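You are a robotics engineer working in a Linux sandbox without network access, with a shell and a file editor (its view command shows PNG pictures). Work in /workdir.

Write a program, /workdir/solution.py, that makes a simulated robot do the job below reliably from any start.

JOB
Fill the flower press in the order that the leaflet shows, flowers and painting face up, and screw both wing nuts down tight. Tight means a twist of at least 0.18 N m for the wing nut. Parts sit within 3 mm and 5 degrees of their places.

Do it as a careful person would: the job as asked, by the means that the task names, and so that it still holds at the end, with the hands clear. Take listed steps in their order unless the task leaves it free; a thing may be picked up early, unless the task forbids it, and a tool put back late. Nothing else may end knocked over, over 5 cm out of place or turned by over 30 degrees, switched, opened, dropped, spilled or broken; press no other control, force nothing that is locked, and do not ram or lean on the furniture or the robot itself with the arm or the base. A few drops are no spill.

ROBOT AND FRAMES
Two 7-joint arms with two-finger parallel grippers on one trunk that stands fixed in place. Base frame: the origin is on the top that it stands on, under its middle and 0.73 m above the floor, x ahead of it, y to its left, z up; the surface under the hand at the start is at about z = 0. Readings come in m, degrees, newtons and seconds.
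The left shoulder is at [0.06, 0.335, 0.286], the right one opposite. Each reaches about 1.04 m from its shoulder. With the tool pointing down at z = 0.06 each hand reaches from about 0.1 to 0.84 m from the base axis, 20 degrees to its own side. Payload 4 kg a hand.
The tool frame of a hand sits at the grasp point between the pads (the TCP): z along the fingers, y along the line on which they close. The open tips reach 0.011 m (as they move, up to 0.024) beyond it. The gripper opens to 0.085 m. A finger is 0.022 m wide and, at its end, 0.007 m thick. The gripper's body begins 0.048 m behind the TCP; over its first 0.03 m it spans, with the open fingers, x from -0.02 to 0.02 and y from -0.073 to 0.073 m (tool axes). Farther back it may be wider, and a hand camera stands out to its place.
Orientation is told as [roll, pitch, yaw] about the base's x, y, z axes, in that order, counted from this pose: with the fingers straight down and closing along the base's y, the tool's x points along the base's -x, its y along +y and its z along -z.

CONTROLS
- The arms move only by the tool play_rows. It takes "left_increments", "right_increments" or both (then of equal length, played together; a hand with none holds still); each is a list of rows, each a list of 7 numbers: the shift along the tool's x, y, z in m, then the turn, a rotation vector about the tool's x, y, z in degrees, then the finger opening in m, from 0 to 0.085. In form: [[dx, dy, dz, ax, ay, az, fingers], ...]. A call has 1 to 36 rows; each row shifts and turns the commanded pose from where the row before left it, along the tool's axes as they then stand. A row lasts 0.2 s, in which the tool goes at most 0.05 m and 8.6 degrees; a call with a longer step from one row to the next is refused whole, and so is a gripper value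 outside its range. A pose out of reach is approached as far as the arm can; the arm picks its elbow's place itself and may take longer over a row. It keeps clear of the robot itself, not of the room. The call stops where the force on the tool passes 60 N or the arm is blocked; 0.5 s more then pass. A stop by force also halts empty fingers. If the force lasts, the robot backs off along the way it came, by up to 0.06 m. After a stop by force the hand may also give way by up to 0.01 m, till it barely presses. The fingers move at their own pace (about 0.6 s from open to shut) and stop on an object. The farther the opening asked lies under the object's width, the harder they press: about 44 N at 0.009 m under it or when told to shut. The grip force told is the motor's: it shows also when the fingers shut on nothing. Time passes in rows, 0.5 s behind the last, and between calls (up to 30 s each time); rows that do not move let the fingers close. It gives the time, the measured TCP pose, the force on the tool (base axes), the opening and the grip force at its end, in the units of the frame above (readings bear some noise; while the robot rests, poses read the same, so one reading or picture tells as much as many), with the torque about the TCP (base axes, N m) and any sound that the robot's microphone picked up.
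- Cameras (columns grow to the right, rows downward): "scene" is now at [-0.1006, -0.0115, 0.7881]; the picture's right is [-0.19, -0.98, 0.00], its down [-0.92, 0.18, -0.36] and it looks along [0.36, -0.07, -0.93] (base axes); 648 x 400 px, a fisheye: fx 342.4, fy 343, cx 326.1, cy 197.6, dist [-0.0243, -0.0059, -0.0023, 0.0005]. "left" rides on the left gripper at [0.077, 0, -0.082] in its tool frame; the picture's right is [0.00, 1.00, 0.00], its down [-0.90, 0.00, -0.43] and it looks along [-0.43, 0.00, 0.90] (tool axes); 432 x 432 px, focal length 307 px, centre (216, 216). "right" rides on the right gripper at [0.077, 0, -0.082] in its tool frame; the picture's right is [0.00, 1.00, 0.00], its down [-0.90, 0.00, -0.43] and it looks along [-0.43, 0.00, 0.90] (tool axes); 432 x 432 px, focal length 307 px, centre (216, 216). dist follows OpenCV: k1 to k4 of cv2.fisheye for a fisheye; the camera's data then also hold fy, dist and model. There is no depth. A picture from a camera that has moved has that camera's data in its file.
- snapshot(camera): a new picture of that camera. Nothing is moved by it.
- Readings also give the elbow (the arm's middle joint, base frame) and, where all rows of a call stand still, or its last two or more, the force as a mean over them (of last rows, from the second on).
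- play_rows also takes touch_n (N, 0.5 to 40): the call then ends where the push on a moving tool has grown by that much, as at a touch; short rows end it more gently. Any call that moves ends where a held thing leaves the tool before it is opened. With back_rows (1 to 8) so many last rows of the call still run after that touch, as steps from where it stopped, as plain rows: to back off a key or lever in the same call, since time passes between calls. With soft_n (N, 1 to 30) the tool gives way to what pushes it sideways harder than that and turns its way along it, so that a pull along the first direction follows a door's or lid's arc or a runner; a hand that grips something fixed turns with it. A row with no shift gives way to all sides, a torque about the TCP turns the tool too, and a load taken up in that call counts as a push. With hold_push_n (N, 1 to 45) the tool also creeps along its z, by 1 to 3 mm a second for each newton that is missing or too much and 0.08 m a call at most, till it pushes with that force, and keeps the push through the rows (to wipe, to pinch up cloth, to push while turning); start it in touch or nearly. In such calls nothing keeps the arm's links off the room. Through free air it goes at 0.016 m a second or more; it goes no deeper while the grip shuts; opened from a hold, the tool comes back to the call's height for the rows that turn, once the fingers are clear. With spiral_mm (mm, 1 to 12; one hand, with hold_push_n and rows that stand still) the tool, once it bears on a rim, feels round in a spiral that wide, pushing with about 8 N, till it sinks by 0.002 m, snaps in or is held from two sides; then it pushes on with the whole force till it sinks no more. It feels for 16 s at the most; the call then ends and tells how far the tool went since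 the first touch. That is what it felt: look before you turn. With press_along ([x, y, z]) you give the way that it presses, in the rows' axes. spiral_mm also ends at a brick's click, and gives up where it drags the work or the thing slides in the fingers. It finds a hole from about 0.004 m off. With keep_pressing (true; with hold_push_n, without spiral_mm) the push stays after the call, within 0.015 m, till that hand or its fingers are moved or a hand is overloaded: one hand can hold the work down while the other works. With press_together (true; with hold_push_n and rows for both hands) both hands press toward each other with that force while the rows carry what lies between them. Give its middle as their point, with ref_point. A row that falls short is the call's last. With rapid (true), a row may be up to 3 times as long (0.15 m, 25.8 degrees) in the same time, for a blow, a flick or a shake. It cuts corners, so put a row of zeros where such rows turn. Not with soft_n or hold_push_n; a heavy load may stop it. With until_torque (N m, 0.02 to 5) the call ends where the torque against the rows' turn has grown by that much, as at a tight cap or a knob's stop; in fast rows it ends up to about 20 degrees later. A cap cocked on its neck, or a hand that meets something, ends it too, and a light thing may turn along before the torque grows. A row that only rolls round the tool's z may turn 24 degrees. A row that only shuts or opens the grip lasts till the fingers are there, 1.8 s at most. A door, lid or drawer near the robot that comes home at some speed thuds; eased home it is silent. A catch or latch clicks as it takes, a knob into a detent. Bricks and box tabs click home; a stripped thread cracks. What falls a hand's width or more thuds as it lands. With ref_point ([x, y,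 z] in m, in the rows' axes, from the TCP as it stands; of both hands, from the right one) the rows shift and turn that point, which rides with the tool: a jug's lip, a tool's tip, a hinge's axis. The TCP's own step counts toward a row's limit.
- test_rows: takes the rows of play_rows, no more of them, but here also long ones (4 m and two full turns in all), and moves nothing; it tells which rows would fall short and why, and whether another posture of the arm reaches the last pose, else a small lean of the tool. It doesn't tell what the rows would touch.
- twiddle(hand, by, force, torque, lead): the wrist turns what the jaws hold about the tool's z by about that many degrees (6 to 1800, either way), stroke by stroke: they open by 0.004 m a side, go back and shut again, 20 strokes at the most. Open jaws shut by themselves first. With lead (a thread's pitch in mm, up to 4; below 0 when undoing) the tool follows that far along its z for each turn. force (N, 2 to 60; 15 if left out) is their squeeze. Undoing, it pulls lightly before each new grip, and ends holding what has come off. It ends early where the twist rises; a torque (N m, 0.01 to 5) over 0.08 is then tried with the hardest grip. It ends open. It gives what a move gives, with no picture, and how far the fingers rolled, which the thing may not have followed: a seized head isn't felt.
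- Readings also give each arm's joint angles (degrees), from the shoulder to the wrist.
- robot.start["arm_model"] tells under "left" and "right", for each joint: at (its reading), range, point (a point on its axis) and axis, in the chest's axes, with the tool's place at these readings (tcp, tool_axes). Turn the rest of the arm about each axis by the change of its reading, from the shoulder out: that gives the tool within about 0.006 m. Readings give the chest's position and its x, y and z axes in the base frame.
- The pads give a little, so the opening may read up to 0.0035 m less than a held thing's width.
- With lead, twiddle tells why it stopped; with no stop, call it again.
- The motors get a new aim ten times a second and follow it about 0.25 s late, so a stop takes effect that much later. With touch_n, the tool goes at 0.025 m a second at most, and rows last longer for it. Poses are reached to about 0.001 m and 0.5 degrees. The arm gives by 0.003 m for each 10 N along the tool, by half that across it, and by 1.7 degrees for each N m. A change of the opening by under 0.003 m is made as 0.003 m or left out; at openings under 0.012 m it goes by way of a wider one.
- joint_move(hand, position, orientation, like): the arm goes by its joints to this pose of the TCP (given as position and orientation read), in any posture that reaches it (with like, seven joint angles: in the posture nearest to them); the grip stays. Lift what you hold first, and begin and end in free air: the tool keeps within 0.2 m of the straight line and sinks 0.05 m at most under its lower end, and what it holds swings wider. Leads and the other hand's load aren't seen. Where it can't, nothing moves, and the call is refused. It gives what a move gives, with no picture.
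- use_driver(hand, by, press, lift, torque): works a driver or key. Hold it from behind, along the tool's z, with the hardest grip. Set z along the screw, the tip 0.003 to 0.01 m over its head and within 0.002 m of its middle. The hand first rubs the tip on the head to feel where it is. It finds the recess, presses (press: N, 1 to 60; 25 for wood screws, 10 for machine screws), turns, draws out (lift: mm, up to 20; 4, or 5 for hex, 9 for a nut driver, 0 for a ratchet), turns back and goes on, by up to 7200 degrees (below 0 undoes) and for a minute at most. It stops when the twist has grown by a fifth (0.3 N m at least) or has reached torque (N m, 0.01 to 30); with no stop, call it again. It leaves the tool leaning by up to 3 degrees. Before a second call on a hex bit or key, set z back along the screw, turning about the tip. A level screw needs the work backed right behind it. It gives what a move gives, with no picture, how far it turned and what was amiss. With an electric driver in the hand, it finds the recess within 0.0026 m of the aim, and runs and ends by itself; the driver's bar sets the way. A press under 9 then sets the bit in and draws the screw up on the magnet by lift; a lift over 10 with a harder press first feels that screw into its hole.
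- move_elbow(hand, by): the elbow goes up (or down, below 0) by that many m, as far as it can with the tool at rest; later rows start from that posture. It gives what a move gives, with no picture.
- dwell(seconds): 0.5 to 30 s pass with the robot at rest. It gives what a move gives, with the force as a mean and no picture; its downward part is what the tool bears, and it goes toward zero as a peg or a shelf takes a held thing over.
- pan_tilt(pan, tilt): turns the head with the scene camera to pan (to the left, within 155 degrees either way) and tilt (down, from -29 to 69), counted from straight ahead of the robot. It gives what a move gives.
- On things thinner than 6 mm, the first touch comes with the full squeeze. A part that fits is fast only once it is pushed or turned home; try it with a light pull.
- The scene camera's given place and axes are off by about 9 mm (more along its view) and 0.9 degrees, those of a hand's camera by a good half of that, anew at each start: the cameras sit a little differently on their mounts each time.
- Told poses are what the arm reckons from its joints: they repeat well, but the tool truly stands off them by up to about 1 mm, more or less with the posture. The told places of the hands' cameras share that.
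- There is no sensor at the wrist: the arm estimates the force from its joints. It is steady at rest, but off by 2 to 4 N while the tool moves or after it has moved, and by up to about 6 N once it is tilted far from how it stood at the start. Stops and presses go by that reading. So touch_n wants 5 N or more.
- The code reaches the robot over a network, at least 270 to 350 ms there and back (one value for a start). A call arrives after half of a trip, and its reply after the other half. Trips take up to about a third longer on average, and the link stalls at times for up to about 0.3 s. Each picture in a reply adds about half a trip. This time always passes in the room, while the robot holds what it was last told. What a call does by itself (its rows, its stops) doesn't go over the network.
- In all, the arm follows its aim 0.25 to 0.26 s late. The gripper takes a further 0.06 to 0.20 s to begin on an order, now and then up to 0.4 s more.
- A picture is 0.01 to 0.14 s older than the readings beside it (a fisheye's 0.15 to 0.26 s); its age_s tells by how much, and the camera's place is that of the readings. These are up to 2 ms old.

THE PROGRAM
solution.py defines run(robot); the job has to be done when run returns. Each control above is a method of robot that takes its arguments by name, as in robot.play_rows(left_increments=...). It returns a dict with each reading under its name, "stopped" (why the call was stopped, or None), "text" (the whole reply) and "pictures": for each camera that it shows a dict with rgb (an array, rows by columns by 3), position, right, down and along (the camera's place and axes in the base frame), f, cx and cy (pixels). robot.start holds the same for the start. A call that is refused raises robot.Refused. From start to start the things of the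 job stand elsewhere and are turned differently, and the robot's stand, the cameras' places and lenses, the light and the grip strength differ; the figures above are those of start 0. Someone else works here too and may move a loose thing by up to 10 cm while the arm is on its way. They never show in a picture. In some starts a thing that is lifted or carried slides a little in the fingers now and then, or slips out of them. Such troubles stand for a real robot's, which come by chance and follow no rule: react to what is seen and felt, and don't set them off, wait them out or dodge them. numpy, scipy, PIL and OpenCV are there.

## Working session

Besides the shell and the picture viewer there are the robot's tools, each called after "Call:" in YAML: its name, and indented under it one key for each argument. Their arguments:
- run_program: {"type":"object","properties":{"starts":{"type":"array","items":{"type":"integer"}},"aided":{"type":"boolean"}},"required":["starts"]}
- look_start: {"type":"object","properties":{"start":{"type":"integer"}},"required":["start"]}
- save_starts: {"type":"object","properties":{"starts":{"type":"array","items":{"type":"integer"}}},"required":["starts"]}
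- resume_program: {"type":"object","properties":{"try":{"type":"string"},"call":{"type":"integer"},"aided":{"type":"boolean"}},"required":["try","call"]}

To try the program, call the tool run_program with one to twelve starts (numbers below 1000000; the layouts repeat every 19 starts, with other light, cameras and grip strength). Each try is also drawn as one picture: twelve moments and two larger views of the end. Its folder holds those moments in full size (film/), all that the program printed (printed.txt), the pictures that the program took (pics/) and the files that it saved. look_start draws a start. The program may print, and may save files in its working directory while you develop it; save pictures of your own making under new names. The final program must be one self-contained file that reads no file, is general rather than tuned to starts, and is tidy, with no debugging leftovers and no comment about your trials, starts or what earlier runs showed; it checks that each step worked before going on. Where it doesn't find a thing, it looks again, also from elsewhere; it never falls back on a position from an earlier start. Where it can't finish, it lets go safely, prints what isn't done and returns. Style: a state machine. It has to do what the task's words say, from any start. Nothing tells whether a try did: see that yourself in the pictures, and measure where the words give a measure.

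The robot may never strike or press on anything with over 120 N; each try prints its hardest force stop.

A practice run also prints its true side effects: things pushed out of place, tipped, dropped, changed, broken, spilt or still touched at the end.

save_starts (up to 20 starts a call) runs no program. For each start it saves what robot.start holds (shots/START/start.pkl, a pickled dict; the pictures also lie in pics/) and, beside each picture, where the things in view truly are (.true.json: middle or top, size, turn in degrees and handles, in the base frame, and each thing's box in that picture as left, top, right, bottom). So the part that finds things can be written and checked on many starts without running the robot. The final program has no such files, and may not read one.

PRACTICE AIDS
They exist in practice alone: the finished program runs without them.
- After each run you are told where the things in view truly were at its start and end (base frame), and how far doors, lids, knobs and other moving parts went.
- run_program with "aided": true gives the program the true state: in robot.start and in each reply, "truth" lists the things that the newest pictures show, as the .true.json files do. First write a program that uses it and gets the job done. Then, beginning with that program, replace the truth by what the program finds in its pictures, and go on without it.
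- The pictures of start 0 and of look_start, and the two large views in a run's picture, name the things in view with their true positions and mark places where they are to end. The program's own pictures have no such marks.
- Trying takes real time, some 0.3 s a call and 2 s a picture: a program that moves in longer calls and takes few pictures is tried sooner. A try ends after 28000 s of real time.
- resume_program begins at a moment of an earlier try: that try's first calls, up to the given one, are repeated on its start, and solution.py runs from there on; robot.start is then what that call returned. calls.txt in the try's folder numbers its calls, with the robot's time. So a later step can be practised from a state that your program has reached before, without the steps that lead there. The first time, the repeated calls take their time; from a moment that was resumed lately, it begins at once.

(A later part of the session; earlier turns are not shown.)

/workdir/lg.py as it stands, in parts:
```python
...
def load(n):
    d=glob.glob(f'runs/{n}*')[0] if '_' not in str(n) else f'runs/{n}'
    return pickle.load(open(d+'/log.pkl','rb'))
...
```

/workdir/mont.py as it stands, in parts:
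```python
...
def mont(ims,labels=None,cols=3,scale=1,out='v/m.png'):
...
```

```bash
cd /workdir && cat src/c_find.py src/c_calib.py
```

```text
# ---------------------------------------------------------------- finding parts

WORK_AREA = ((0.02, 0.62), (-0.82, 0.92))
CELL = 0.0025


def patch_scores(layers, size):
    """How well a patch of this size stands out on all four sides, at each cell.

    The layers are likeness, likeness weighted by brightness, and being in view.
    """
    length, width = (2 * int(round(side / CELL / 2 - 0.7)) + 1 for side in size[:2])
    mean = lambda window: cv2.blur(layers, window, borderType=cv2.BORDER_CONSTANT)
    inside = mean((length, width))
    in_view = np.maximum(inside[..., 2], 1e-3)
    level = np.maximum(inside[..., 1], 1e-3) / in_view
    contrasts = []
    for strip, away, axis in ((mean((length, 2)), width // 2 + 3, 0), (mean((2, width)), length // 2 + 3, 1)):
        for outside in (np.roll(strip, -away, axis), np.roll(strip, away - 1, axis)):
            contrast = 1 - outside[..., 1] / np.maximum(outside[..., 2], 1e-3) / level
            contrasts.append(np.where(outside[..., 2] > 0.3, contrast, 0.3))
    contrast = (np.min(contrasts, 0) + np.mean(contrasts, 0)) / 2
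    return inside[..., 0] / np.sqrt(in_view) * contrast * (in_view > 0.55)


def candidates(view, kind, height, blinds=(), least=0.25):
    """Level poses at which a patch of this kind's tint and size stands out, best first."""
    points = grid(*(np.arange(*span, CELL) for span in WORK_AREA), height)
    seen = view.sees(points, blinds)
    colours = view.colours(points)
    member = likeness(colours, kind.tint) * seen
    rows, columns = np.nonzero(cv2.blur(member, (9, 9)) > 0.5)
    if not len(rows):
        return []
    layers = np.dstack([member, member * np.exp(2 * colours[..., 2]), seen]).astype(np.float32)
    middle = np.array([columns.min() + columns.max(), rows.min() + rows.max()]) / 2
    side = int(np.hypot(np.ptp(columns), np.ptp(rows))) + 50
    found = []
    for yaw in range(0, 180, 5):
        axes = turn(yaw)[:2, :2]
        to_grid = np.c_[axes, middle - axes @ [side / 2, side / 2]]
        score = patch_scores(cv2.warpAffine(layers, to_grid, (side, side),
                                            flags=cv2.INTER_LINEAR | cv2.WARP_INVERSE_MAP), kind.size)
        for row, column in np.argwhere((score > least) & (score == cv2.dilate(score, np.ones((15, 15))))):
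            x, y = points[0, 0, :2] + CELL * (to_grid @ [column, row, 1])
            found.append((score[row, column], x, y, yaw))
    best = []
    for _, x, y, yaw in sorted(found, reverse=True):
        if not any(slab(other, kind.size, 0.012).covers((x, y)) for other in best):
            best.append(shift(x, y, height) @ turn(yaw))
    return best


def painted_share(view, frame, kind, xs, ys, blinds=()):
    """The share of a patch of the face that lacks the kind's tint; nan where it is out of view."""
    points = apply(frame, grid(np.linspace(*xs, 24), np.linspace(*ys, 12)))
    seen = view.sees(points, blinds)
    if seen.mean() < 0.4:
        return np.nan
    return 1 - likeness(view.colours(points), kind.tint, 0.15)[seen].mean()


def head_first(view, frame, kind):
    """The frame with x towards the head of the picture on the face, or None if none shows."""
    ways = (frame, frame @ turn(180))
    shares = [painted_share(view, way, kind, *kind.mark) for way in ways]
    return ways[int(np.argmax(shares))] if abs(shares[0] - shares[1]) > 0.12 else None


def along_wings(view, frame):
    """A nut's frame with x along its wings, and how clearly they show."""
    yaws = np.arange(-90, 90, 3)
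    crest = np.array([[side * r, aside, z] for aside in (0, -0.0035, 0.0035)
                      for r, z in WING_CREST for side in (-1, 1)])
    steel = likeness(view.colours(np.array([apply(frame @ turn(yaw), crest) for yaw in yaws])), STEEL, 0.17)
    on, left, right = (part.mean(1) for part in np.split(steel, 3, axis=1))
    score = sum(weight * np.roll(on - (left + right) / 4, by) for by, weight in enumerate((1, 2, 3, 2, 1), -2)) / 9
    return frame @ turn(yaws[score.argmax()]), score.max()


def has_edges(kind, fit):
    """Whether the edges of this kind of part were found where the fit has them."""
    if kind in RINGS:
        return fit.shows("rim", 8, 0.6) and fit.shows("bore", 12, 0.6)
    details = {BASE: ("bolt+", "bolt-"), BLOCK: ("end+", "end-")}.get(kind, ("hole+", "hole-"))
    shown = [fit.shows(label, 6, 0.45) for label in details if fit.support(label)[0] >= 6]
    return (fit.shows("", 50, 0.7) and fit.shows("side", 25, 0.6) and fit.shows("end", 6, 0.6)
            and any(shown) and (all(shown) or kind is BASE))


def shows_held(kind, fit):
    """Whether enough of a part in the fingers was found to tell how it sits."""
    if kind in RINGS:
        return fit.shows("", 24, 0.55) and fit.shows("rim", 6, 0.4)
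    return fit.shows("", 40, 0.65) and (fit.shows("hole", 12, 0.6) or fit.shows("end", 6, 0.6))


def shows_press(fit):
    return fit.shows("", 50, 0.65) and sum(fit.shows(label, 15) for label in ("side", "bolt+", "bolt-")) > 1


def is_part(kind, fit, blinds=()):
    """Whether a fit shows this kind of part, by its edges and its colour."""
    if not has_edges(kind, fit):
        return False
    if kind in RINGS:
        face = circle_edge((0, 0, 0), (BORE_RADIUS + kind.size[1] / 2) / 2, FACE_EDGE, "").point
        red, blue, _ = np.median(fit.matches[0].view.colours(apply(fit.frame, face)[None])[0], 0)
        return 0.06 < red < 0.45 and -0.14 < blue < 0.3
    length, width = 0.45 * kind.size[0], 0.42 * kind.size[1]
    painted = painted_share(fit.matches[0].view, fit.frame, kind, (-length, length), (-width, width), blinds)
    return (0.08 < painted < 0.55) if kind is TOP else painted < (0.25 if kind is PAD else 0.5)


def lying_heights(kind):
    """Heights at which the face of a loose part is to be looked for."""
    return [kind.size[2] + floor for floor in ((REST_HEIGHT, 0.0) if kind in SHEETS else (0.0,))]


def measure_part(view, kind, guess, blinds=()):
    """The fit of a loose part that lies near guess, level if that fits, or None."""
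    if kind in RINGS:
        fit = fit_outline([view], part_model(kind), guess, play(0.003, 0.0004, 0.3, 0.3), (5, 3, 2, 2), blinds)
        if not is_part(kind, fit):
            return None
        if kind is NUT:
            fit.frame, clearness = along_wings(view, fit.frame)
            return fit if clearness > 0.3 else None
        return fit
    for slack in (play(0.01, 0.004, 0.3, 5), play(0.015, 0.015, 10, 6)):
        fit = fit_outline([view], part_model(kind), guess, slack, blinds=blinds)
        if is_part(kind, fit, blinds) and -0.008 < fit.frame[2, 3] - kind.size[2] < 0.07:
            return fit
    return None


def measure_board(views, guesses):
    """The level frame of the top board on the press, near one of these guesses, or None."""
    fits = [fit_outline(views, lambda eye: Outline.join(slab_outline(TOP, eye)), guess, play(0.005, 0.002, 0.3, 3))
            for guess in guesses]
    fit = max(fits, key=lambda fit: fit.support()[1])
    measure_board.last=fit
    return levelled(fit.frame) if fit.shows("", 40, 0.6) and fit.shows("end", 5, 0.4) else None


def measure_nut(views, guess):
    """The frame of a nut that sits on a bolt near guess, or None."""
    fit = fit_outline(views, part_model(NUT), along_wings(views[-1], guess)[0],
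                      play(0.002, 0.002, 0.3, 0.3), (6, 4, 2.5, 2))
    frame, clearness = along_wings(views[-1], levelled(fit.frame))
    measure_nut.last=(fit,clearness)
    return frame if fit.shows("", 40, 0.4) and clearness > 0.3 else None


def measure_bolt(views, foot, stack):
    """The fit of a bolt that stands near this frame and sticks out of the stack."""
    def model(eye):
        face = circle_edge((0, 0, BOLT_LENGTH), BOLT_RADIUS - BOLT_CHAMFER, FACE_EDGE, "face")
        return Outline.join([face, *bolt_outline(0, stack + 0.006, eye)[:3]])

    fits = [fit_outline(views, model, foot, play(0.002, 0.0015, 0.05, 0.05), (2.5, 2, 2), start=foot @ shift(x, y))
            for x, y in itertools.product((-0.001, 0, 0.001), repeat=2)]
    return max(fits, key=lambda fit: fit.support("face")[1] + fit.support()[1])


def spot_rings(view, kind, blinds=()):
    """Fits of the washers or nuts on the pegs of the blocks in the view."""
    guesses = [at_height(levelled(block.frame @ shift(x)), PEG_HEIGHT + kind.size[2])
               for block in spot_parts(view, BLOCK, blinds) for x in (-PEG_X, PEG_X)]
    return [fit for guess in guesses if (fit := measure_part(view, kind, guess, blinds))]


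def spot_parts(view, kind, blinds=(), heights=None):
    """Fits of all loose parts of this kind in the view."""
    if kind in RINGS:
        return spot_rings(view, kind, blinds)
    fits = []
    for height in heights or lying_heights(kind):
        for guess in candidates(view, kind, height, blinds):
            if all(apart(guess, other.frame) > 0.03 for other in fits):
                fit = measure_part(view, kind, guess, blinds)
                if fit and all(apart(fit.frame, other.frame) > 0.03 for other in fits):
                    fits.append(fit)
    return fits


def spot_press(view, top, stack, bare, blinds=()):
    """The base's frame under a stack of this height with this kind of part on top, or None."""
    for guess in candidates(view, top, BASE.size[2] + stack, blinds):
        if top is TOP:
            board = measure_board([view], [guess])
            if board is not None:
                return raised(board, -stack)
        else:
            fit = fit_outline([view], press_model(stack, bare), raised(guess, -stack), play(0.01, 0.002, 0.3, 5))
            if shows_press(fit):
                return fit.frame
    return None


def likely_places(view, kind, blinds=()):
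    """Rough poses of this kind of part in a picture from afar, the likeliest first."""
    places = candidates(view, kind, lying_heights(kind)[0], blinds, least=0.3 if kind in BLOTTERS else 0.5)
    if kind in (TOP, BASE, PAD):
        painted = lambda place: painted_share(view, place, kind, (-0.04, 0.04), (-0.018, 0.018)) > 0.1
        places = [place for place in places if painted(place) == (kind is TOP)]
    return places[:4]

# ---------------------------------------------------------------- calibrating a hand camera

MOUNT_SLACK = np.r_[[0.005] * 3, np.radians([0.8] * 3), 0.003]


def adjust_mount(mount, frames, sightings):
    """The camera mount at which all sightings of some level sheets agree.

    A sighting is (index into frames, Match, which of its points count).
    Gives the mount, the sheets' frames and the median miss in pixels.
    """
    def placed(values):
        return [nudged(frame, [x, y, z, 0, 0, yaw])
                for frame, (x, y, z, yaw) in zip(frames, values[7:].reshape(-1, 4))]

    def misses(values):
        sheets, parts = placed(values), []
        for index, match, counted in sightings:
            match.view.remount(values[:7])
            parts.append(match.misses(sheets[index])[counted])
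        return np.concatenate(parts)

    slack = np.r_[MOUNT_SLACK, np.tile([0.02, 0.02, 0.0002, 0.1], len(frames))]
    values = np.r_[mount, np.zeros(4 * len(frames))]
    for scale in (4.0, 1.0, 0.35):
        def residuals(values):
            miss = misses(values) / scale
            return np.r_[0.3 * np.sign(miss) * np.sqrt(np.log1p(miss ** 2)), values / slack]
        values = least_squares(residuals, values, x_scale=slack, max_nfev=10).x
    return values[:7], placed(values), np.median(np.abs(misses(values)))



def calibrate(views, blinds):
    """Finds a hand camera's mount from views of the sheets that lie on their rest.

    Gives the mount and the sheets as (kind, frame), or None if the views don't agree.
    """
    kinds, frames, seen = [], [], []
    for view, kind in itertools.product(views, SHEETS):
        for fit in spot_parts(view, kind, blinds, [REST_HEIGHT + kind.size[2]]):
            known = [i for i, frame in enumerate(frames) if kinds[i] is kind and apart(frame, fit.frame) < 0.035]
            if not known:
                kinds.append(kind)
                frames.append(levelled(fit.frame))
            index = known[0] if known else len(frames) - 1
            seen.append((index, view, same_way(levelled(fit.frame), frames[index])))
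    if len({view for _, view, _ in seen}) < 4 or len(seen) < 8:
        return None
    mount = np.zeros(7)
    for _ in range(2):
        fits = [(index, fit_outline([view], part_model(kinds[index]), guess, play(0.003, 0.003, 0.4, 1),
                                    (4, 2.5, 2), blinds)) for index, view, guess in seen]
        sightings = [(index, match, fit.hits(match)) for index, fit in fits for match in fit.matches
                     if fit.shows("", share=0.8)]
        if len(sightings) < 8:
            return None
        resting = [at_height(frame, REST_HEIGHT + kind.size[2]) for kind, frame in zip(kinds, frames)]
        mount, frames, miss = adjust_mount(mount, resting, sightings)
        for view in views:
            view.remount(mount)
        seen = [(index, view, frames[index]) for index, view, _ in seen]
    return (mount, list(zip(kinds, frames))) if miss < 0.4 else None
```

```bash
cd /workdir && cat src/b_vision.py; cat dev.py; cat rs.py lg.py nt.sh nn.sh dv.py
```

```text
# ---------------------------------------------------------------- pictures

def log_colour(rgb):
    logs = np.log(np.maximum(rgb, 0) + 4.0)
    green = logs[..., 1]
    return np.stack([logs[..., 0] - green, logs[..., 2] - green, green], -1)


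class View:
    """A picture, the camera that took it and what is known to stand in its way."""

    def __init__(self, picture, mount=np.zeros(7), opening=None, table=None):
        self.image = np.asarray(picture["rgb"], np.float32)
        axes = np.stack([picture["right"], picture["down"], picture["along"]], 1)
        self.told = pose(Rotation.from_matrix(axes).as_matrix(), picture["position"])
        self.told_focal = np.array([picture["f"], picture.get("fy", picture["f"])])
        self.centre = np.array([picture["cx"], picture["cy"]])
        self.fisheye = picture.get("dist")
        self.remount(mount)
        self.tool = self.told @ inverse(CAMERA_IN_TOOL)
        self.blinds = [] if opening is None else finger_boxes(self.tool, opening)
        self.table = self.table_colour() if table is None else table

    def remount(self, mount):
        """Corrects the told camera: shift, rotation vector and change of focal length."""
        self.camera = nudged(self.told, mount)
        self.eye = self.camera[:3, 3]
        self.focal = self.told_focal * (1 + mount[6])

    def moved_to(self, tool, opening):
        """What a hand's camera would have in view from there."""
        view = copy.copy(self)
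        view.camera = tool @ inverse(self.tool) @ self.camera
        view.eye, view.tool, view.blinds = view.camera[:3, 3], tool, finger_boxes(tool, opening)
        return view

    def table_colour(self):
        colours = log_colour(self.image[::3, ::3]).reshape(-1, 3)
        green = (colours[:, 0] < -0.06) & (colours[:, 1] < 0.05) & (colours[:, 2] > 4.0)
        return np.median(colours[green] if green.any() else colours, 0)

    def project(self, points):
        local = (points - self.eye) @ self.camera[:3, :3]
        across, depth = local[..., :2], np.maximum(local[..., 2:], 1e-4)
        if self.fisheye is None:
            return self.centre + self.focal * across / depth
        angle = np.arctan2(np.linalg.norm(across, axis=-1, keepdims=True), depth)
        angle = angle * (1 + sum(k * angle ** (2 * i + 2) for i, k in enumerate(self.fisheye)))
        return self.centre + self.focal * angle * unit(across)

    def sample(self, pixels):
        flat = np.clip(pixels, -9, 9999).astype(np.float32).reshape(pixels.shape[0], -1, 2)
        colours = cv2.remap(self.image, flat, None, cv2.INTER_CUBIC, borderMode=cv2.BORDER_REPLICATE)
        return colours.reshape(*pixels.shape[:-1], 3)

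    def colours(self, points):
        """Tint and log brightness at these points, against the table's."""
        return log_colour(self.sample(self.project(points))) - self.table

    def sees(self, points, blinds=(), border=3):
        pixels = self.project(points)
        limit = np.array(self.image.shape[1::-1]) - 1 - border
        seen = ((pixels > border) & (pixels < limit)).all(-1)
        for box in (*self.blinds, *blinds):
            seen[seen] = ~box.hides(points[seen], self.eye)
        return seen


def likeness(colours, tint, spread=0.11):
    """1 where the colours have this tint, falling to 0 away from it."""
    off = (colours[..., :2] - tint) / [spread, 1.3 * spread]
    return 1 / (1 + (off ** 2).sum(-1) ** 3)


# ---------------------------------------------------------------- outlines

FACE_EDGE, WOOD_EDGE, METAL_EDGE, RIM_EDGE = range(4)


@dataclass
class Outline:
    """Points on a part's edges, in its frame. The points of one edge share a label."""
    point: np.ndarray
    tangent: np.ndarray
    outward: np.ndarray
    style: np.ndarray
    label: np.ndarray

    @staticmethod
    def of(point, tangent, outward, style, label):
        spread = lambda value: np.broadcast_to(np.asarray(value, float), point.shape)
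        return Outline(point, spread(tangent), spread(outward),
                       np.full(len(point), style), np.full(len(point), label, "U8"))

    @staticmethod
    def join(outlines):
        return Outline(*map(np.concatenate, zip(*(vars(each).values() for each in outlines))))

    def only(self, chosen):
        return Outline(*(values[chosen] for values in vars(self).values()))


def sign_of(number):
    return "-" if number < 0 else "+"


def line_edge(start, end, spacing, outward, style, label, eye=None, radius=0.0):
    """A straight edge; with a radius, the silhouette of a rod round it."""
    start, end = np.asarray(start, float), np.asarray(end, float)
    points = np.linspace(start, end, max(2, int(np.linalg.norm(end - start) / spacing) + 1))
    if radius:
        normal = unit(np.cross(end - start, eye - start))
        outward = normal * np.sign(normal @ outward)
        points = points + radius * outward
    return Outline.of(points, unit(end - start), outward, style, label)


def circle_edge(centre, radius, style, label, hole=False, angles=np.arange(0, 360, 15)):
    angles = np.radians(angles)
    radial = np.stack([np.cos(angles), np.sin(angles), 0 * angles], 1)
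    return Outline.of(centre + radius * radial, np.cross(UP, radial), -radial if hole else radial,
                      style, label)


def slab_outline(kind, eye):
    """The rim of a sheet's face, or the silhouette of a board."""
    half, rounding = np.array([*kind.size[:2], 0]) / 2, kind.rounding
    edges = []
    for axis, sign in itertools.product((0, 1), (-1, 1)):
        outward, along = sign * np.eye(3)[axis], np.eye(3)[1 - axis]
        middle = outward * (half[axis] - rounding) - UP * rounding
        if kind.rounding and eye @ outward > half[axis]:
            middle[2] = rounding + kind.feet - kind.size[2]
        reach = along * (half[1 - axis] - 0.004)
        edges.append(line_edge(middle - reach, middle + reach, 0.003, outward,
                               WOOD_EDGE if kind.rounding else FACE_EDGE,
                               ("end", "side")[axis] + sign_of(sign), eye, rounding))
    return edges


def bolt_outline(x, bottom, eye):
    """The silhouette of the bolt at x on the base, from the height bottom up."""
    label, shoulder = "bolt" + sign_of(x), BOLT_LENGTH - BOLT_CHAMFER
    away = np.array([x - eye[0], -eye[1], 0.0])
    edges = [line_edge((x, 0, bottom), (x, 0, shoulder - 0.0005), 0.0015, side * np.cross(UP, away),
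                       METAL_EDGE, label, eye, BOLT_RADIUS) for side in (-1, 1)]
    angles = np.arange(-75, 76, 15)
    steep = np.linalg.norm(away) * np.cos(np.radians(angles)) < eye[2] - BOLT_LENGTH
    angles = angles + np.degrees(np.arctan2(away[1], away[0]))
    return edges + [
        circle_edge((x, 0, shoulder), BOLT_RADIUS, METAL_EDGE, label, angles=angles[steep]),
        circle_edge((x, 0, BOLT_LENGTH), BOLT_RADIUS - BOLT_CHAMFER, METAL_EDGE, label,
                    angles=angles[~steep])]


def bolt_boxes(base):
    reach = BOLT_RADIUS + 0.0008
    return [Box(base, (x - reach, -reach, 0), (x + reach, reach, BOLT_LENGTH + 0.0008))
            for x in BOLTS]


def press_model(stack=0.0, bare=BOLTS):
    """The base's silhouette and its bare bolts, under a stack of this height."""
    blinds = bolt_boxes(np.eye(4)) + [slab(shift(x, 0, BOLT_LENGTH + 0.01), (0.034, 0.034, 0.022))
                                      for x in BOLTS if x not in bare]
    if stack:
        blinds.append(slab(shift(z=stack), (*PAD.size[:2], stack), 0.0015))
    if stack > 0.035:
        blinds.append(slab(shift(z=stack), TOP.size, 0.0015))

    def model(eye):
        outline = Outline.join(slab_outline(BASE, eye))
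        outline = outline.only(~np.any([box.hides(outline.point, eye) for box in blinds], 0))
        return Outline.join([outline] + [edge for x in bare for edge in bolt_outline(x, stack + 0.004, eye)])
    return model


def part_model(kind):
    """Gives the edges of a part that an eye (in the part's frame) can see."""
    def block(eye):
        outline = Outline.join(slab_outline(kind, eye))
        pegs = [Box(shift(x), low, high) for x in (-PEG_X, PEG_X)
                for low, high in (((-0.011, -0.011, 0.008), (0.011, 0.011, 0.014)),
                                  ((-0.017, -0.004, 0.014), (0.017, 0.004, 0.028)))]
        return outline.only(~np.any([box.hides(outline.point, eye) for box in pegs], 0))

    def ring(eye):
        angles = np.arange(0, 360, 10)
        outline = Outline.join([circle_edge((0, 0, 0), kind.size[1] / 2, FACE_EDGE, "rim", angles=angles),
                                circle_edge((0, 0, 0), BORE_RADIUS, FACE_EDGE, "bore", hole=True)])
        wings = [Box(side, low, high) for side in (turn(0), turn(180)) if kind is NUT
                 for low, high in (((0.0055, -0.002, -0.001), (0.0165, 0.002, 0.004)),
                                   ((0.008, -0.002, 0.004), (0.0165, 0.002, 0.01)))]
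        return outline.only(~np.any([box.hides(outline.point, eye) for box in wings], 0)) if wings else outline

    def layer(eye):
        return Outline.join(slab_outline(kind, eye) + [
            circle_edge((x, 0, 0), HOLE_RADIUS, FACE_EDGE, "hole" + sign_of(x), hole=True) for x in BOLTS])

    return {BASE: press_model(), BLOCK: block, WASHER: ring, NUT: ring}.get(kind, layer)


# ---------------------------------------------------------------- fitting outlines

@dataclass
class Match:
    """Where the points of an outline were found in a view."""
    view: View
    outline: Outline
    pixel: np.ndarray
    normal: np.ndarray
    found: np.ndarray

    def misses(self, frame):
        """Pixels between each projected point and the edge found for it."""
        projected = self.view.project(apply(frame, self.outline.point))
        return ((projected - self.pixel) * self.normal).sum(1)


def match_edges(view, model, frame, reach, blinds=()):
    """Searches across each visible edge point, reach pixels to either side."""
    outline = model(apply(inverse(frame), view.eye))
    outline = outline.only(view.sees(apply(frame, outline.point), blinds, border=4))
    if not len(outline.point):
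        return None
    pixel = view.project(apply(frame, outline.point))
    along = unit(view.project(apply(frame, outline.point + 1e-4 * outline.tangent)) - pixel)
    normal = along[:, ::-1] * [1, -1]
    outward = view.project(apply(frame, outline.point + 1e-4 * outline.outward)) - pixel
    normal *= np.sign((outward * normal).sum(1, keepdims=True))

    offsets = np.arange(-reach - 1, reach + 1.01, 0.5)
    profile = view.sample(pixel[:, None, None] + offsets[:, None, None] * normal[:, None, None]
                          + np.array([[-0.8], [0.0], [0.8]]) * along[:, None, None]).mean(2)
    change = np.linalg.norm(profile[:, 2:] - profile[:, :-2], axis=2)
    redness = 250 * (profile[..., 0] - profile[..., 1]) / (profile[..., 0] + profile[..., 1] + 30)
    wooden = outline.style == WOOD_EDGE
    change[wooden] = (redness[:, :-2] - redness[:, 2:])[wooden]

    middle = change[:, 1:-1]
    peaks = ((middle >= change[:, :-2]) & (middle > change[:, 2:])
             & (middle > np.maximum(4.0, 0.4 * middle.max(1, keepdims=True))))
    best = (peaks * middle * np.exp(-0.5 * (offsets[2:-2] / reach) ** 2)).argmax(1)
    if reach < 4:
        # Of edges close together, a face ends at the innermost and metal at the outermost.
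        best = np.where(outline.style == FACE_EDGE, peaks.argmax(1), best)
        best = np.where(outline.style == METAL_EDGE,
                        peaks.shape[1] - 1 - peaks[:, ::-1].argmax(1), best)
    before, at, after = (change[np.arange(len(best)), best + i] for i in range(3))
    offset = offsets[best + 2] + np.clip(
        0.25 * (before - after) / np.minimum(before - 2 * at + after, -1e-6), -0.5, 0.5)
    return Match(view, outline, pixel + offset[:, None] * normal, normal, peaks.any(1))


@dataclass
class Fit:
    frame: np.ndarray
    matches: list

    def hits(self, match):
        return match.found & (abs(match.misses(self.frame)) < 0.9)

    def support(self, label=""):
        """How many points of these edges are in view, and the share of them that was found."""
        hits = [hit for match in self.matches
                for hit in self.hits(match)[np.char.startswith(match.outline.label, label)]]
        return len(hits), (np.mean(hits) if hits else 0.0)

    def shows(self, label, points=8, share=0.5):
        count, found = self.support(label)
        return count >= points and found >= share


def play(across, height, tilt, yaw):
    """How far a pose may be off its guess: m across and in height, degrees of tilt and yaw."""
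    return np.r_[across, across, height, np.radians([tilt, tilt, yaw])]


def fit_outline(views, model, guess, slack, reaches=(9, 6, 3.5, 2.5, 2), blinds=(), start=None):
    """The pose near guess at which the model's edges lie on those of the pictures."""
    frame, matches = guess if start is None else start, []
    for reach in reaches:
        matches = [match for view in views
                   if (match := match_edges(view, model, frame, reach, blinds))]
        if not matches:
            break
        found = np.concatenate([match.found for match in matches])
        misses = lambda at: np.concatenate([match.misses(at) for match in matches])[found]
        slopes = np.stack([misses(nudged(frame, 1e-5 * axis)) - misses(frame)
                           for axis in np.eye(6)], 1) / 1e-5
        scale = 0.25 * reach
        for _ in range(4):
            miss = misses(frame)
            weighted = slopes.T / (1 + (miss / scale) ** 2) / (2 * scale) ** 2
            pull = weighted @ miss + step_between(guess, frame) / slack ** 2
            frame = nudged(frame, -np.linalg.solve(weighted @ slopes + np.diag(slack ** -2.0), pull))
    return Fit(frame, matches)


# ---- development tail
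import pickle,time,traceback
np.set_printoptions(precision=2,suppress=True,linewidth=200)
LOG=[]; STATE=['']
def desc(f): return '%s y%.1f s%.1f'%(np.round(f[:3,3]*1e3,1),heading(f),slope(f))
def sup(f): return ' '.join('%s%d/%.2f'%(l,*f.support(l)) for l in sorted({str(x) for m in f.matches for x in m.outline.label}))
_look=Arm.look
def look(self):
    v=_look(self); LOG.append((STATE[0],self.name,dict(rgb=v.image.astype(np.uint8),right=v.told[:3,0],down=v.told[:3,1],along=v.told[:3,2],position=v.told[:3,3],f=v.told_focal[0],cx=v.centre[0],cy=v.centre[1]),self.reading('grip_width'),self.mount.copy(),self.table,snap(JOB[0]))); return v
Arm.look=look
JOB=[None]
def snap(j):
    g=j.grip
    return dict(leaflet=j.leaflet,press=j.press,stack=j.stack,layers=[k.name for k in j.layers],steps=[k.name for k in j.steps],part=j.part,grip=g and (g.arm.name,g.hold.copy(),g.target),places={k.name:v for k,v in j.places.items()},
      arms=[(a.mount,a.table,a.opening,a.holding,a.parked,a.aim) for a in j.arms],turning=j.turning and (j.turning.arm.name,j.turning.end,j.turning.strokes),extra={k:(copy.deepcopy(v) if k!='bare' else {q.name:list(w) for q,w in v.items()}) for k,v in vars(j).items() if k in EXTRA})
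EXTRA=('bare','troubles','nuts','slack','idle_torques')
def wrap(name):
    f=getattr(Job,name)
    def g(self,*a):
        STATE[0]=name; n0=len(LOG)
        STATES.append((name,NCALL[0],snap(self)))
        try: return f(self,*a)
        except Exception as e:
            NOTES.append('!!! %s: %r'%(name,e)); raise
        finally:
            t=max(x.reply['time'] for x in self.arms); s=''
            try:
              if name=='plan': s='%s %s %s pitch %.0f cost %.1f'%(self.kind.name,desc(self.part),self.grip.arm.name,slope(self.grip.hold),self.grip.cost)
              if name=='take': s='w %.4f f %.1f'%(self.grip.arm.reading('grip_width'),self.grip.arm.reading('finger_force'))+(' '+desc(self.last_press[0].frame)+' '+sup(self.last_press[0]) if self.kind in RINGS else '')
              if name in('carry','carry_ring'): s='%s hold %s | %s'%(desc(self.press),desc(self.grip.hold),' || '.join(desc(f.frame)+' '+sup(f) for f in self.last_press))
              if name=='line_up': s='miss %.2f'%(self.last_miss*1e3)
              if name in('thread','set_nut'): s='moved %s %s'%(self.last_moved[:3]*1e3,np.degrees(self.last_moved[3:]))
              if name=='plan_turning': s='%s end twist %.0f'%(self.turning.arm.name,self.turning.arm.twist(self.turning.arm.aim))
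              if name=='inspect_nut': s='%s %.2f nut %s c%.2f gap %.1f'%(desc(self.press),measure_board.last.support()[1],sup(measure_nut.last[0]),measure_nut.last[1],self.gap*1e3 if self.slack else -9)
              if name=='find_press_again': s=desc(self.press)
              if name=='tighten': s='idle %.2f %s z%.4f w%.4f p%d'%(self.last_turn[0],np.array(self.last_turn[1]),*self.last_turn[2:])
              if name in('check_layer','check_washer'): s='%s %s off %s %s | %s'%(self.last_check[0],desc(self.press),self.last_check[2][:3]*1e3,np.degrees(self.last_check[2][3:]),sup(self.last_check[1]))
            except Exception as e: s='?'+repr(e)
            NOTES.append('%.0f c%d %s [%d:%d] %s'%(t,NCALL[0],name,n0,len(LOG),s))
    g.__name__=name; setattr(Job,name,g)
CALLS=[];NOTES=[];STATES=[];NCALL=[0]
for n in 'read_leaflet calibrate_cameras find_press find_part plan approach take carry carry_ring line_up thread lay_down check_layer check_washer set_nut plan_turning inspect_nut pinch_wings run_down tighten find_press_again go_on recover finish'.split():
    if hasattr(Job,n): wrap(n)
class Counted:
    def __init__(s,r): s.r=r
    def __getattr__(s,n):
        a=getattr(s.r,n)
        if callable(a) and n!='Refused':
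            def f(*x,**k):
                NCALL[0]+=1; r=a(*x,**k)
                if n!='snapshot': CALLS.append('#%d %s %s %s\n%s'%(NCALL[0],STATE[0],n,{q:(len(v) if 'increments' in q else v) for q,v in k.items()},r['text']))
                return r
            return f
        return a
RESUME=None
def restore(j,name,e):
    K={k.name:k for k in (*SHEETS,TOP,BASE,BLOCK,*RINGS)}
    j.leaflet,j.press,j.part=e['leaflet'],e['press'],e['part']; j.layers=[K[n] for n in e['layers']] if 'layers' in e else [DAISY,PAD,FERN,PAD,PANSY,PAD,POPPY,PAD,TOP]
    j.steps=[K[n] for n in e['steps']]; j.places={K[n]:v for n,v in e['places'].items()}
    for a,s in zip(j.arms,e['arms']):
        a.mount,a.table,a.opening,a.holding,a.parked,_=s; a.look()
    if e['grip']: j.grip=Grip(j.arms[e['grip'][0]=='right'],e['grip'][1],e['grip'][2],0)
    for k,v in e['extra'].items(): setattr(j,k,{K[n]:w for n,w in v.items()} if k=='bare' else v)
    if e.get('turning'): j.turning=Turning(j.arms[e['turning'][0]=='right'],*e['turning'][1:])
    j.read_leaflet=getattr(j,name)
def run(robot):
    c=Counted(robot)
    if RESUME:
        NCALL[0]=RESUME[1]; c.start=c.dwell(seconds=.5)
    JOB[0]=j=Job(c)
    if RESUME: restore(j,RESUME[0],RESUME[2])
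    try: j.run()
    finally:
        pickle.dump((LOG,STATES),open('log.pkl','wb')); open('replies.txt','w').write('\n'.join(CALLS)); open('notes.txt','w').write('\n'.join(NOTES)+'\n')
# usage: rs.py RUN CALL STATE [tails]  -> builds solution.py that resumes there
import sys,pickle,os,base64
L,S=pickle.load(open(f'runs/{sys.argv[1]}/log.pkl','rb'))
st=[s for s in S if s[1]==int(sys.argv[2])]
pick=[s for s in st if s[0]==sys.argv[3]] or st
s=(sys.argv[3],)+pick[-1][1:]
open('rs_tail.py','w').write('\nimport base64\nRESUME=pickle.loads(base64.b64decode(%r))\n'%base64.b64encode(pickle.dumps(s)))
os.system('./build.sh dev.py rs_tail.py '+' '.join(sys.argv[4:]))
print([x[0] for x in st])
from dv import *
KINDS={k.name:k for k in (*SHEETS,TOP,BASE,BLOCK,WASHER,NUT)}
def load(n):
    d=glob.glob(f'runs/{n}*')[0] if '_' not in str(n) else f'runs/{n}'
    return pickle.load(open(d+'/log.pkl','rb'))
def view(e): return View(e[2],e[4],e[3],e[5])
def sup(f): return ' '.join('%s%d/%.2f'%(l,*f.support(l)) for l in sorted({str(x) for m in f.matches for x in m.outline.label}))
if __name__=='__main__':
    import sys
    L,S=load(sys.argv[1]); idx=eval('np.r_['+sys.argv[2]+']')
    mont([L[i][2]['rgb'] for i in idx],['%d %s'%(i,L[i][0]) for i in idx],int(sys.argv[3]) if len(sys.argv)>3 else 4,float(sys.argv[4]) if len(sys.argv)>4 else 1)
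#!/bin/bash
# compact notes
grep -v "${2:-find_part\|approach\|lay_down}" /workdir/runs/$1/notes.txt | sed 's/bolt/b/g; s/side/s/g; s/end/e/g' | cut -c1-${3:-150}
#!/bin/bash
# nut notes, leaving out uneventful strokes
grep "set_nut\|plan_turning\|inspect_nut\|tighten\|!!!\|find_press_again" runs/$1/notes.txt | sed 's/inspect_nut/I/; s/ s0.0//; s/nut bore/b/; s/Trouble//' | awk '{ if ($3=="I") { for(i=1;i<=NF;i++) if ($i ~ /^y/) y=substr($i,2)+0; d=y-py; if(d<0)d=-d; py=y; if (d<1.5 && last=="I") next }; last=$3; print }' | cut -c1-${2:-125}
import numpy as np,cv2,pickle,glob
exec(''.join(open(f).read() for f in sorted(glob.glob('/workdir/src/[a-z]_*.py'))))
from mont import mont
np.set_printoptions(precision=3,suppress=True,linewidth=200)
def draw(view,fits,k=2,boxes=False):
    im=cv2.resize(view.image,None,fx=k,fy=k,interpolation=cv2.INTER_CUBIC).clip(0,255).astype(np.uint8)
    if boxes:
        for b in view.blinds[1:]:
            c=b.corners(); 
            cv2.polylines(im,[cv2.convexHull(((view.project(c)+.5)*k).clip(-3000,3000).astype(np.int32))],True,(0,255,255),1)
    for f in fits:
        for m in f.matches:
            if m.view is not view: continue
            for p,h in zip(view.project(apply(f.frame,m.outline.point)),f.hits(m)):
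                u,v=((p+.5)*k).astype(int); im[max(v-1,0):v+1,max(u-1,0):u+1]=(0,255,0) if h else (255,0,0)
    return im
def desc(f): return '%s yaw %.1f slope %.1f sup %.2f'%(np.round(f.frame[:3,3]*1e3,1),heading(f.frame),slope(f.frame),f.support()[1])
```

```bash
cd /workdir && ls runs | tail -20; ./nt.sh 027_start1 | tail -12; echo; ./nt.sh 027_start10 xxx | tail -22; echo; ./nt.sh 027_start16 "inspect\|pinch\|run_down" | tail -24
```

```text
013_start8
014_start8
015_start8
016_start8
017_start8
018_start8
019_start8
020_start8
021_start8
022_start8
023_start8
024_start8
025_start8
026_start8
027_start1
027_start10
027_start14
027_start16
027_start18
027_start8
453 c245 plan [67:67] poppy blotter [239.3 550.2  18.9] y14.5 s0.0 left pitch 24 cost 2.4
467 c251 take [68:68] w 0.0499 f 18.3
474 c257 carry [68:70] [209.4 277.1  16.2] y23.0 s0.1 hold [ 8.7  0.7 14.2] y-0.2 s24.2 | [209.3 277.2  16.1] y23.0 s0.1 b+45/0.91 b-45/0.93 e+17/1.00
478 c261 line_up [70:72] miss 0.34
481 c263 thread [72:73] moved [ 0.   -0.05  0.01] [ 0.4  -0.02 -0.01]
486 c267 check_layer [73:74] 0 [209.4 277.1  16.2] y23.0 s0.1 off [-1.44 -0.06  1.11] [-0.01  0.05  0.09] | e-12/0.92 s+48/0.65 s-48/1.00
579 c323 recover [90:91] 
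579 c323 go_on [91:91] 
657 c378 recover [107:108] 
657 c378 go_on [108:108] 
736 c434 recover [124:125] 
736 c434 go_on [125:125] 

573 c319 plan [94:94] washer [411.8 457.8  23.1] y92.4 s0.0 left pitch 16 cost 0.8
576 c321 approach [94:95] 
584 c326 take [95:96] w 0.0228 f 17.8 [411.6 457.8  23.4] y92.4 s0.0 bore48/1.00 rim72/1.00
590 c331 carry_ring [96:98] [177.5 186.1  15.7] y-27.7 s0.0 hold [ 7.2 -0.4 19.4] y-179.9 s15.6 | [177.3 186.   53.8] y-27.7 s0.1 e+34/0.68 e-13/1.00 
593 c333 line_up [98:99] miss 0.39
595 c335 thread [99:100] moved [-0.06  0.03 -0.01] [ 0.03  0.09 -0.  ]
600 c338 lay_down [100:100] 
600 c339 check_washer [100:101] 0 [177.5 186.1  15.7] y-27.7 s0.0 off [0.43 0.4  0.09] [-0.   -0.01 -0.  ] | rim36/1.00
!!! find_part: Trouble("the washer isn't found")
690 c402 find_part [101:120] 
693 c405 recover [120:121] 
693 c405 go_on [121:121] 
!!! find_part: Trouble("the washer isn't found")
786 c468 find_part [121:140] 
789 c471 recover [140:141] 
789 c471 go_on [141:141] 
!!! find_part: Trouble("the washer isn't found")
883 c535 find_part [141:160] 
886 c538 recover [160:161] 
886 c538 go_on [161:161] 
!!! find_part: Trouble("the washer isn't found")
981 c602 find_part [161:180] 

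1053 c565 tighten [144:144] idle 0.15 [0.17 0.39 0.44] z0.0886 w0.0059 p0
1066 c575 recover [146:147] 
1071 c578 find_press_again [147:148] [211.3 308.5  15.3] y-27.6 s0.0
1071 c578 go_on [148:148] 
1078 c581 plan_turning [148:148] right e twist 233
1096 c590 tighten [150:150] idle 0.15 [0.31 0.43 0.56] z0.0885 w0.0059 p0
1120 c602 find_part [152:153] 
1120 c603 plan [153:153] wing nut [436.5 451.9  29. ] y51.9 s0.0 left pitch 28 cost 1.4
1123 c605 approach [153:154] 
1131 c610 take [154:155] w 0.0135 f 32.6 [436.4 452.   29.9] y51.9 s0.0 bore48/0.67 rim60/1.00
!!! carry_ring: Trouble("the wing nut can't be made out in the fingers")
1137 c615 carry_ring [155:157] [229.  335.6  15.4] y-54.6 s0.0 hold [11.5 -0.1 15.4] y179.6 s28.0 | [436.4 452.   29.9] y51.9 s0.0 bore48/0.67 rim60/1
1139 c617 recover [157:158] 
1139 c617 go_on [158:158] 
!!! carry_ring: Trouble("the wing nut can't be made out in the fingers")
1142 c620 carry_ring [158:159] [229.  335.6  15.4] y-54.6 s0.0 hold [11.5 -0.1 15.4] y179.6 s28.0 | [436.4 452.   29.9] y51.9 s0.0 bore48/0.67 rim60/1
1144 c622 recover [159:160] 
1144 c622 go_on [160:160] 
!!! carry_ring: Trouble("the wing nut can't be made out in the fingers")
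1146 c625 carry_ring [160:161] [229.  335.6  15.4] y-54.6 s0.0 hold [11.5 -0.1 15.4] y179.6 s28.0 | [436.4 452.   29.9] y51.9 s0.0 bore48/0.67 rim60/1
1148 c627 recover [161:162] 
1148 c627 go_on [162:162] 
!!! carry_ring: Trouble("the wing nut can't be made out in the fingers")
1150 c630 carry_ring [162:163] [229.  335.6  15.4] y-54.6 s0.0 hold [11.5 -0.1 15.4] y179.6 s28.0 | [436.4 452.   29.9] y51.9 s0.0 bore48/0.67 rim60/1
```

```bash
cd /workdir && ./nt.sh 027_start1 "approach\|lay_down\|carry\|line_up\|thread\|plan" | tail -22; echo; ./nt.sh 027_start10 xxx | grep -n "washer\|!!!" | head -20; cat mont.py
```

```text
387 c209 recover [57:58] 
387 c209 go_on [58:58] 
405 c216 find_part [58:59] 
426 c225 take [60:60] w 0.0499 f 17.6
448 c241 check_layer [65:66] 0 [209.2 277.8  15.3] y23.1 s0.2 off [ 0.16 -0.68  0.46] [-0.    0.01  0.24] | e+12/0.25 e-15/0.73 s+48/0.81 s-48/0.81
453 c244 find_part [66:67] 
467 c251 take [68:68] w 0.0499 f 18.3
486 c267 check_layer [73:74] 0 [209.4 277.1  16.2] y23.0 s0.1 off [-1.44 -0.06  1.11] [-0.01  0.05  0.09] | e-12/0.92 s+48/0.65 s-48/1.00
!!! find_part: Trouble("the corrugated pad isn't found")
576 c320 find_part [74:90] 
579 c323 recover [90:91] 
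579 c323 go_on [91:91] 
!!! find_part: Trouble("the corrugated pad isn't found")
654 c375 find_part [91:107] 
657 c378 recover [107:108] 
657 c378 go_on [108:108] 
!!! find_part: Trouble("the corrugated pad isn't found")
733 c431 find_part [108:124] 
736 c434 recover [124:125] 
736 c434 go_on [125:125] 
!!! find_part: Trouble("the corrugated pad isn't found")
812 c487 find_part [125:141] 

86:518 c285 plan [84:84] washer [372.7 -36.2  23. ] y76.9 s0.0 right pitch 16 cost 0.7
87:!!! approach: Trouble("the washer isn't where it was")
92:539 c296 plan [87:87] washer [386.4  22.5  23. ] y76.8 s0.0 left pitch 16 cost 0.7
96:!!! line_up: Slipped('the part has slipped out of the fingers')
101:573 c319 plan [94:94] washer [411.8 457.8  23.1] y92.4 s0.0 left pitch 16 cost 0.8
108:600 c339 check_washer [100:101] 0 [177.5 186.1  15.7] y-27.7 s0.0 off [0.43 0.4  0.09] [-0.   -0.01 -0.  ] | rim36/1.00
109:!!! find_part: Trouble("the washer isn't found")
113:!!! find_part: Trouble("the washer isn't found")
117:!!! find_part: Trouble("the washer isn't found")
121:!!! find_part: Trouble("the washer isn't found")
import sys,pickle,numpy as np,cv2
def mont(ims,labels=None,cols=3,scale=1,out='v/m.png'):
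    ims=[cv2.resize(np.ascontiguousarray(i),None,fx=scale,fy=scale,interpolation=cv2.INTER_CUBIC) for i in ims]
    H=max(i.shape[0] for i in ims);W=max(i.shape[1] for i in ims)
    rows=(len(ims)+cols-1)//cols
    M=np.zeros((H*rows,W*cols,3),np.uint8)
    for k,i in enumerate(ims):
        if i.ndim==2: i=np.dstack([i]*3)
        y,x=(k//cols)*H,(k%cols)*W
        M[y:y+i.shape[0],x:x+i.shape[1]]=i
        if labels: cv2.putText(M,str(labels[k]),(x+4,y+14),0,.5,(255,255,0),1)
    cv2.imwrite(out,M[...,::-1])
```

```bash
cd /workdir && ./nt.sh 027_start1 "xxx" | grep -B9 -A3 "^!!! check_layer" | cut -c1-170; ./nt.sh 027_start10 xxx | sed -n 85,100p; python3 - <<'E'
from lg import *
L,S=load('027_start1'); L2,S2=load('027_start10')
idx=[55,56,57]; idx2=[84,85,86,88,89,90,91,92,93]
mont([L[i][2]['rgb'] for i in idx]+[L2[i][2]['rgb'] for i in idx2],['s1 %d %s'%(i,L[i][0]) for i in idx]+['s10 %d %s'%(i,L2[i][0]) for i in idx2],4,.9)
E
```

```text
343 c179 check_layer [50:51] 0 [208.8 277.5  15.9] y23.1 s0.1 off [ 1.29 -0.75 -0.13] [ 0.   -0.    0.53] | e+12/1.00 e-15/0.93 s+48/1.00 s-48/1.00
346 c182 find_part [51:52] 
353 c184 plan [52:52] corrugated pad [240.4  71.9  19.6] y162.2 s0.0 right pitch 8 cost 0.7
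360 c187 approach [52:53] 
368 c191 take [53:53] w 0.0499 f 17.9
373 c198 carry [53:54] [208.8 278.4  16.8] y23.2 s0.1 hold [ 3.5 -0.7 13.3] y-179.8 s8.5 | [208.8 278.4  16.8] y23.2 s0.1 b+38/0.74 b-51/0.90 s-6/1.00
376 c200 line_up [54:55] miss 0.56
378 c202 thread [55:56] moved [0.01 0.01 0.02] [ 0.15 -0.18 -0.01]
384 c205 lay_down [56:56] 
!!! check_layer: Trouble("the corrugated pad doesn't lie flat in the press")
384 c206 check_layer [56:57] 0 [208.8 278.4  16.8] y23.2 s0.1 off [-0.85  0.24 -0.36] [0.   0.04 0.31] | e+12/0.17 e-15/0.73 s+48/0.98 s-48/0.96
387 c209 recover [57:58] 
387 c209 go_on [58:58] 
512 c283 find_part [83:84] 
518 c285 plan [84:84] washer [372.7 -36.2  23. ] y76.9 s0.0 right pitch 16 cost 0.7
!!! approach: Trouble("the washer isn't where it was")
525 c288 approach [84:85] 
529 c291 recover [85:86] 
529 c291 go_on [86:86] 
532 c294 find_part [86:87] 
539 c296 plan [87:87] washer [386.4  22.5  23. ] y76.8 s0.0 left pitch 16 cost 0.7
544 c298 approach [87:88] 
552 c303 take [88:89] w 0.0228 f 17.1 [386.5  22.9  23.2] y76.8 s0.0 bore48/0.77 rim72/0.96
559 c308 carry_ring [89:91] [177.7 186.   15.8] y-27.7 s0.0 hold [ 7.1  0.  19.9] y-179.9 s16.3 | [177.6 186.   54. ] y-27.7 s0.1 e+34/0.97 s+67/1.00 
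!!! line_up: Slipped('the part has slipped out of the fingers')
561 c309 line_up [91:91] miss 0.31
564 c312 recover [91:92] 
564 c312 go_on [92:92] 
573 c318 find_part [92:94] 
```

View /workdir/v/m.png

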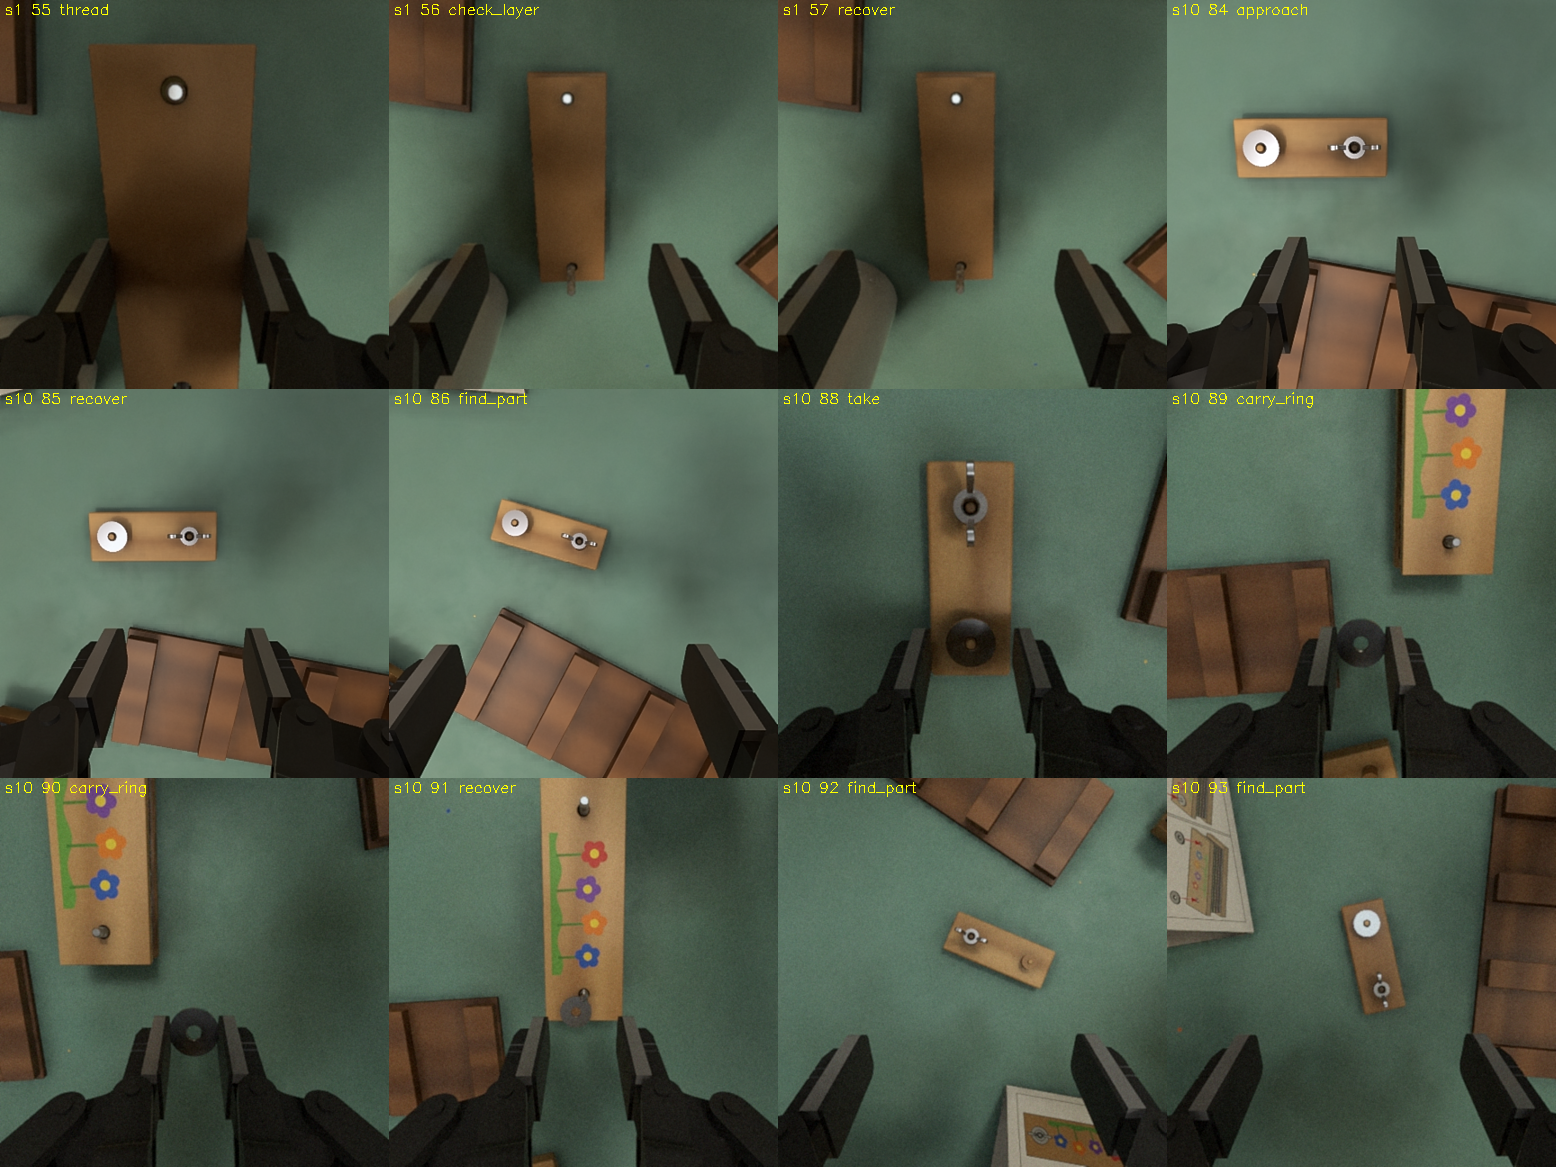

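```bash
cd /workdir && ./nn.sh 027_start14 | head -12; grep -n "!!!" runs/027_start16/notes.txt | head; grep -A1 "!!! inspect" runs/027_start16/notes.txt | grep -v "!!!" | cut -c1-150; grep "set_nut" runs/027_start1[46]/notes.txt runs/027_start8/notes.txt
```

```text
640 c365 set_nut [104:105] moved [0.   0.   2.58] [0.   0.   0.37]
653 c369 plan_turning [105:105] left end twist 37
659 c372 I [105:107] [ 178.  -180.4   13.9] y170.2 0.90 b43/0.58 rim48/0.60 c0.70 gap 7.6
!!! I: ("the nut isn't on its bolt")
683 c383 I [107:109] [ 181.8 -181.4   14. ] y170.0 0.92 b38/0.39 rim60/0.38 c0.65 gap 7.6
693 c389 plan_turning [110:110] left end twist 37
!!! I: PressMoved("the press isn't where it was")
700 c392 I [110:112] [ 181.8 -181.4   14. ] y170.0 0.86 b38/0.39 rim60/0.38 c0.65 gap 7.6
708 c398 find_press_again [113:114] [ 179.  -180.2   13.6] y170.1
715 c401 plan_turning [114:114] left end twist 37
721 c404 I [114:116] [ 181.9 -181.3   13.9] y170.0 0.91 b42/0.55 rim48/0.46 c0.33 gap 7.1
!!! I: ("the nut isn't on its bolt")
135:!!! inspect_nut: Trouble("the nut isn't on its bolt")
146:!!! inspect_nut: Trouble("the nut isn't on its bolt")
163:!!! inspect_nut: PressMoved("the press isn't where it was")
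177:!!! carry_ring: Trouble("the wing nut can't be made out in the fingers")
181:!!! carry_ring: Trouble("the wing nut can't be made out in the fingers")
185:!!! carry_ring: Trouble("the wing nut can't be made out in the fingers")
189:!!! carry_ring: Trouble("the wing nut can't be made out in the fingers")
864 c471 inspect_nut [126:128] [210.6 246.3  15.4] y21.9 s0.0 0.98 nut bore37/0.65 rim58/0.90 c0.26 gap 4.1
--
932 c503 inspect_nut [133:135] [211.  247.5  15.5] y21.6 s0.0 0.98 nut bore38/0.61 rim57/0.88 c0.28 gap 2.3
--
1062 c572 inspect_nut [144:146] [206.2 269.7  15.8] y5.8 s0.0 0.30 nut bore38/0.45 rim57/0.81 c0.35 gap 0.1
runs/027_start14/notes.txt:640 c365 set_nut [104:105] moved [0.   0.   2.58] [0.   0.   0.37]
runs/027_start14/notes.txt:1127 c618 set_nut [157:158] moved [0.   0.   3.84] [0.   0.   0.34]
runs/027_start16/notes.txt:660 c377 set_nut [109:110] moved [0.   0.   3.86] [0.   0.   0.29]
runs/027_start8/notes.txt:633 c365 set_nut [110:111] moved [0.   0.   4.21] [0.   0.   0.27]
runs/027_start8/notes.txt:1005 c547 set_nut [145:146] moved [0.  0.  3.9] [0.   0.   0.47]
```

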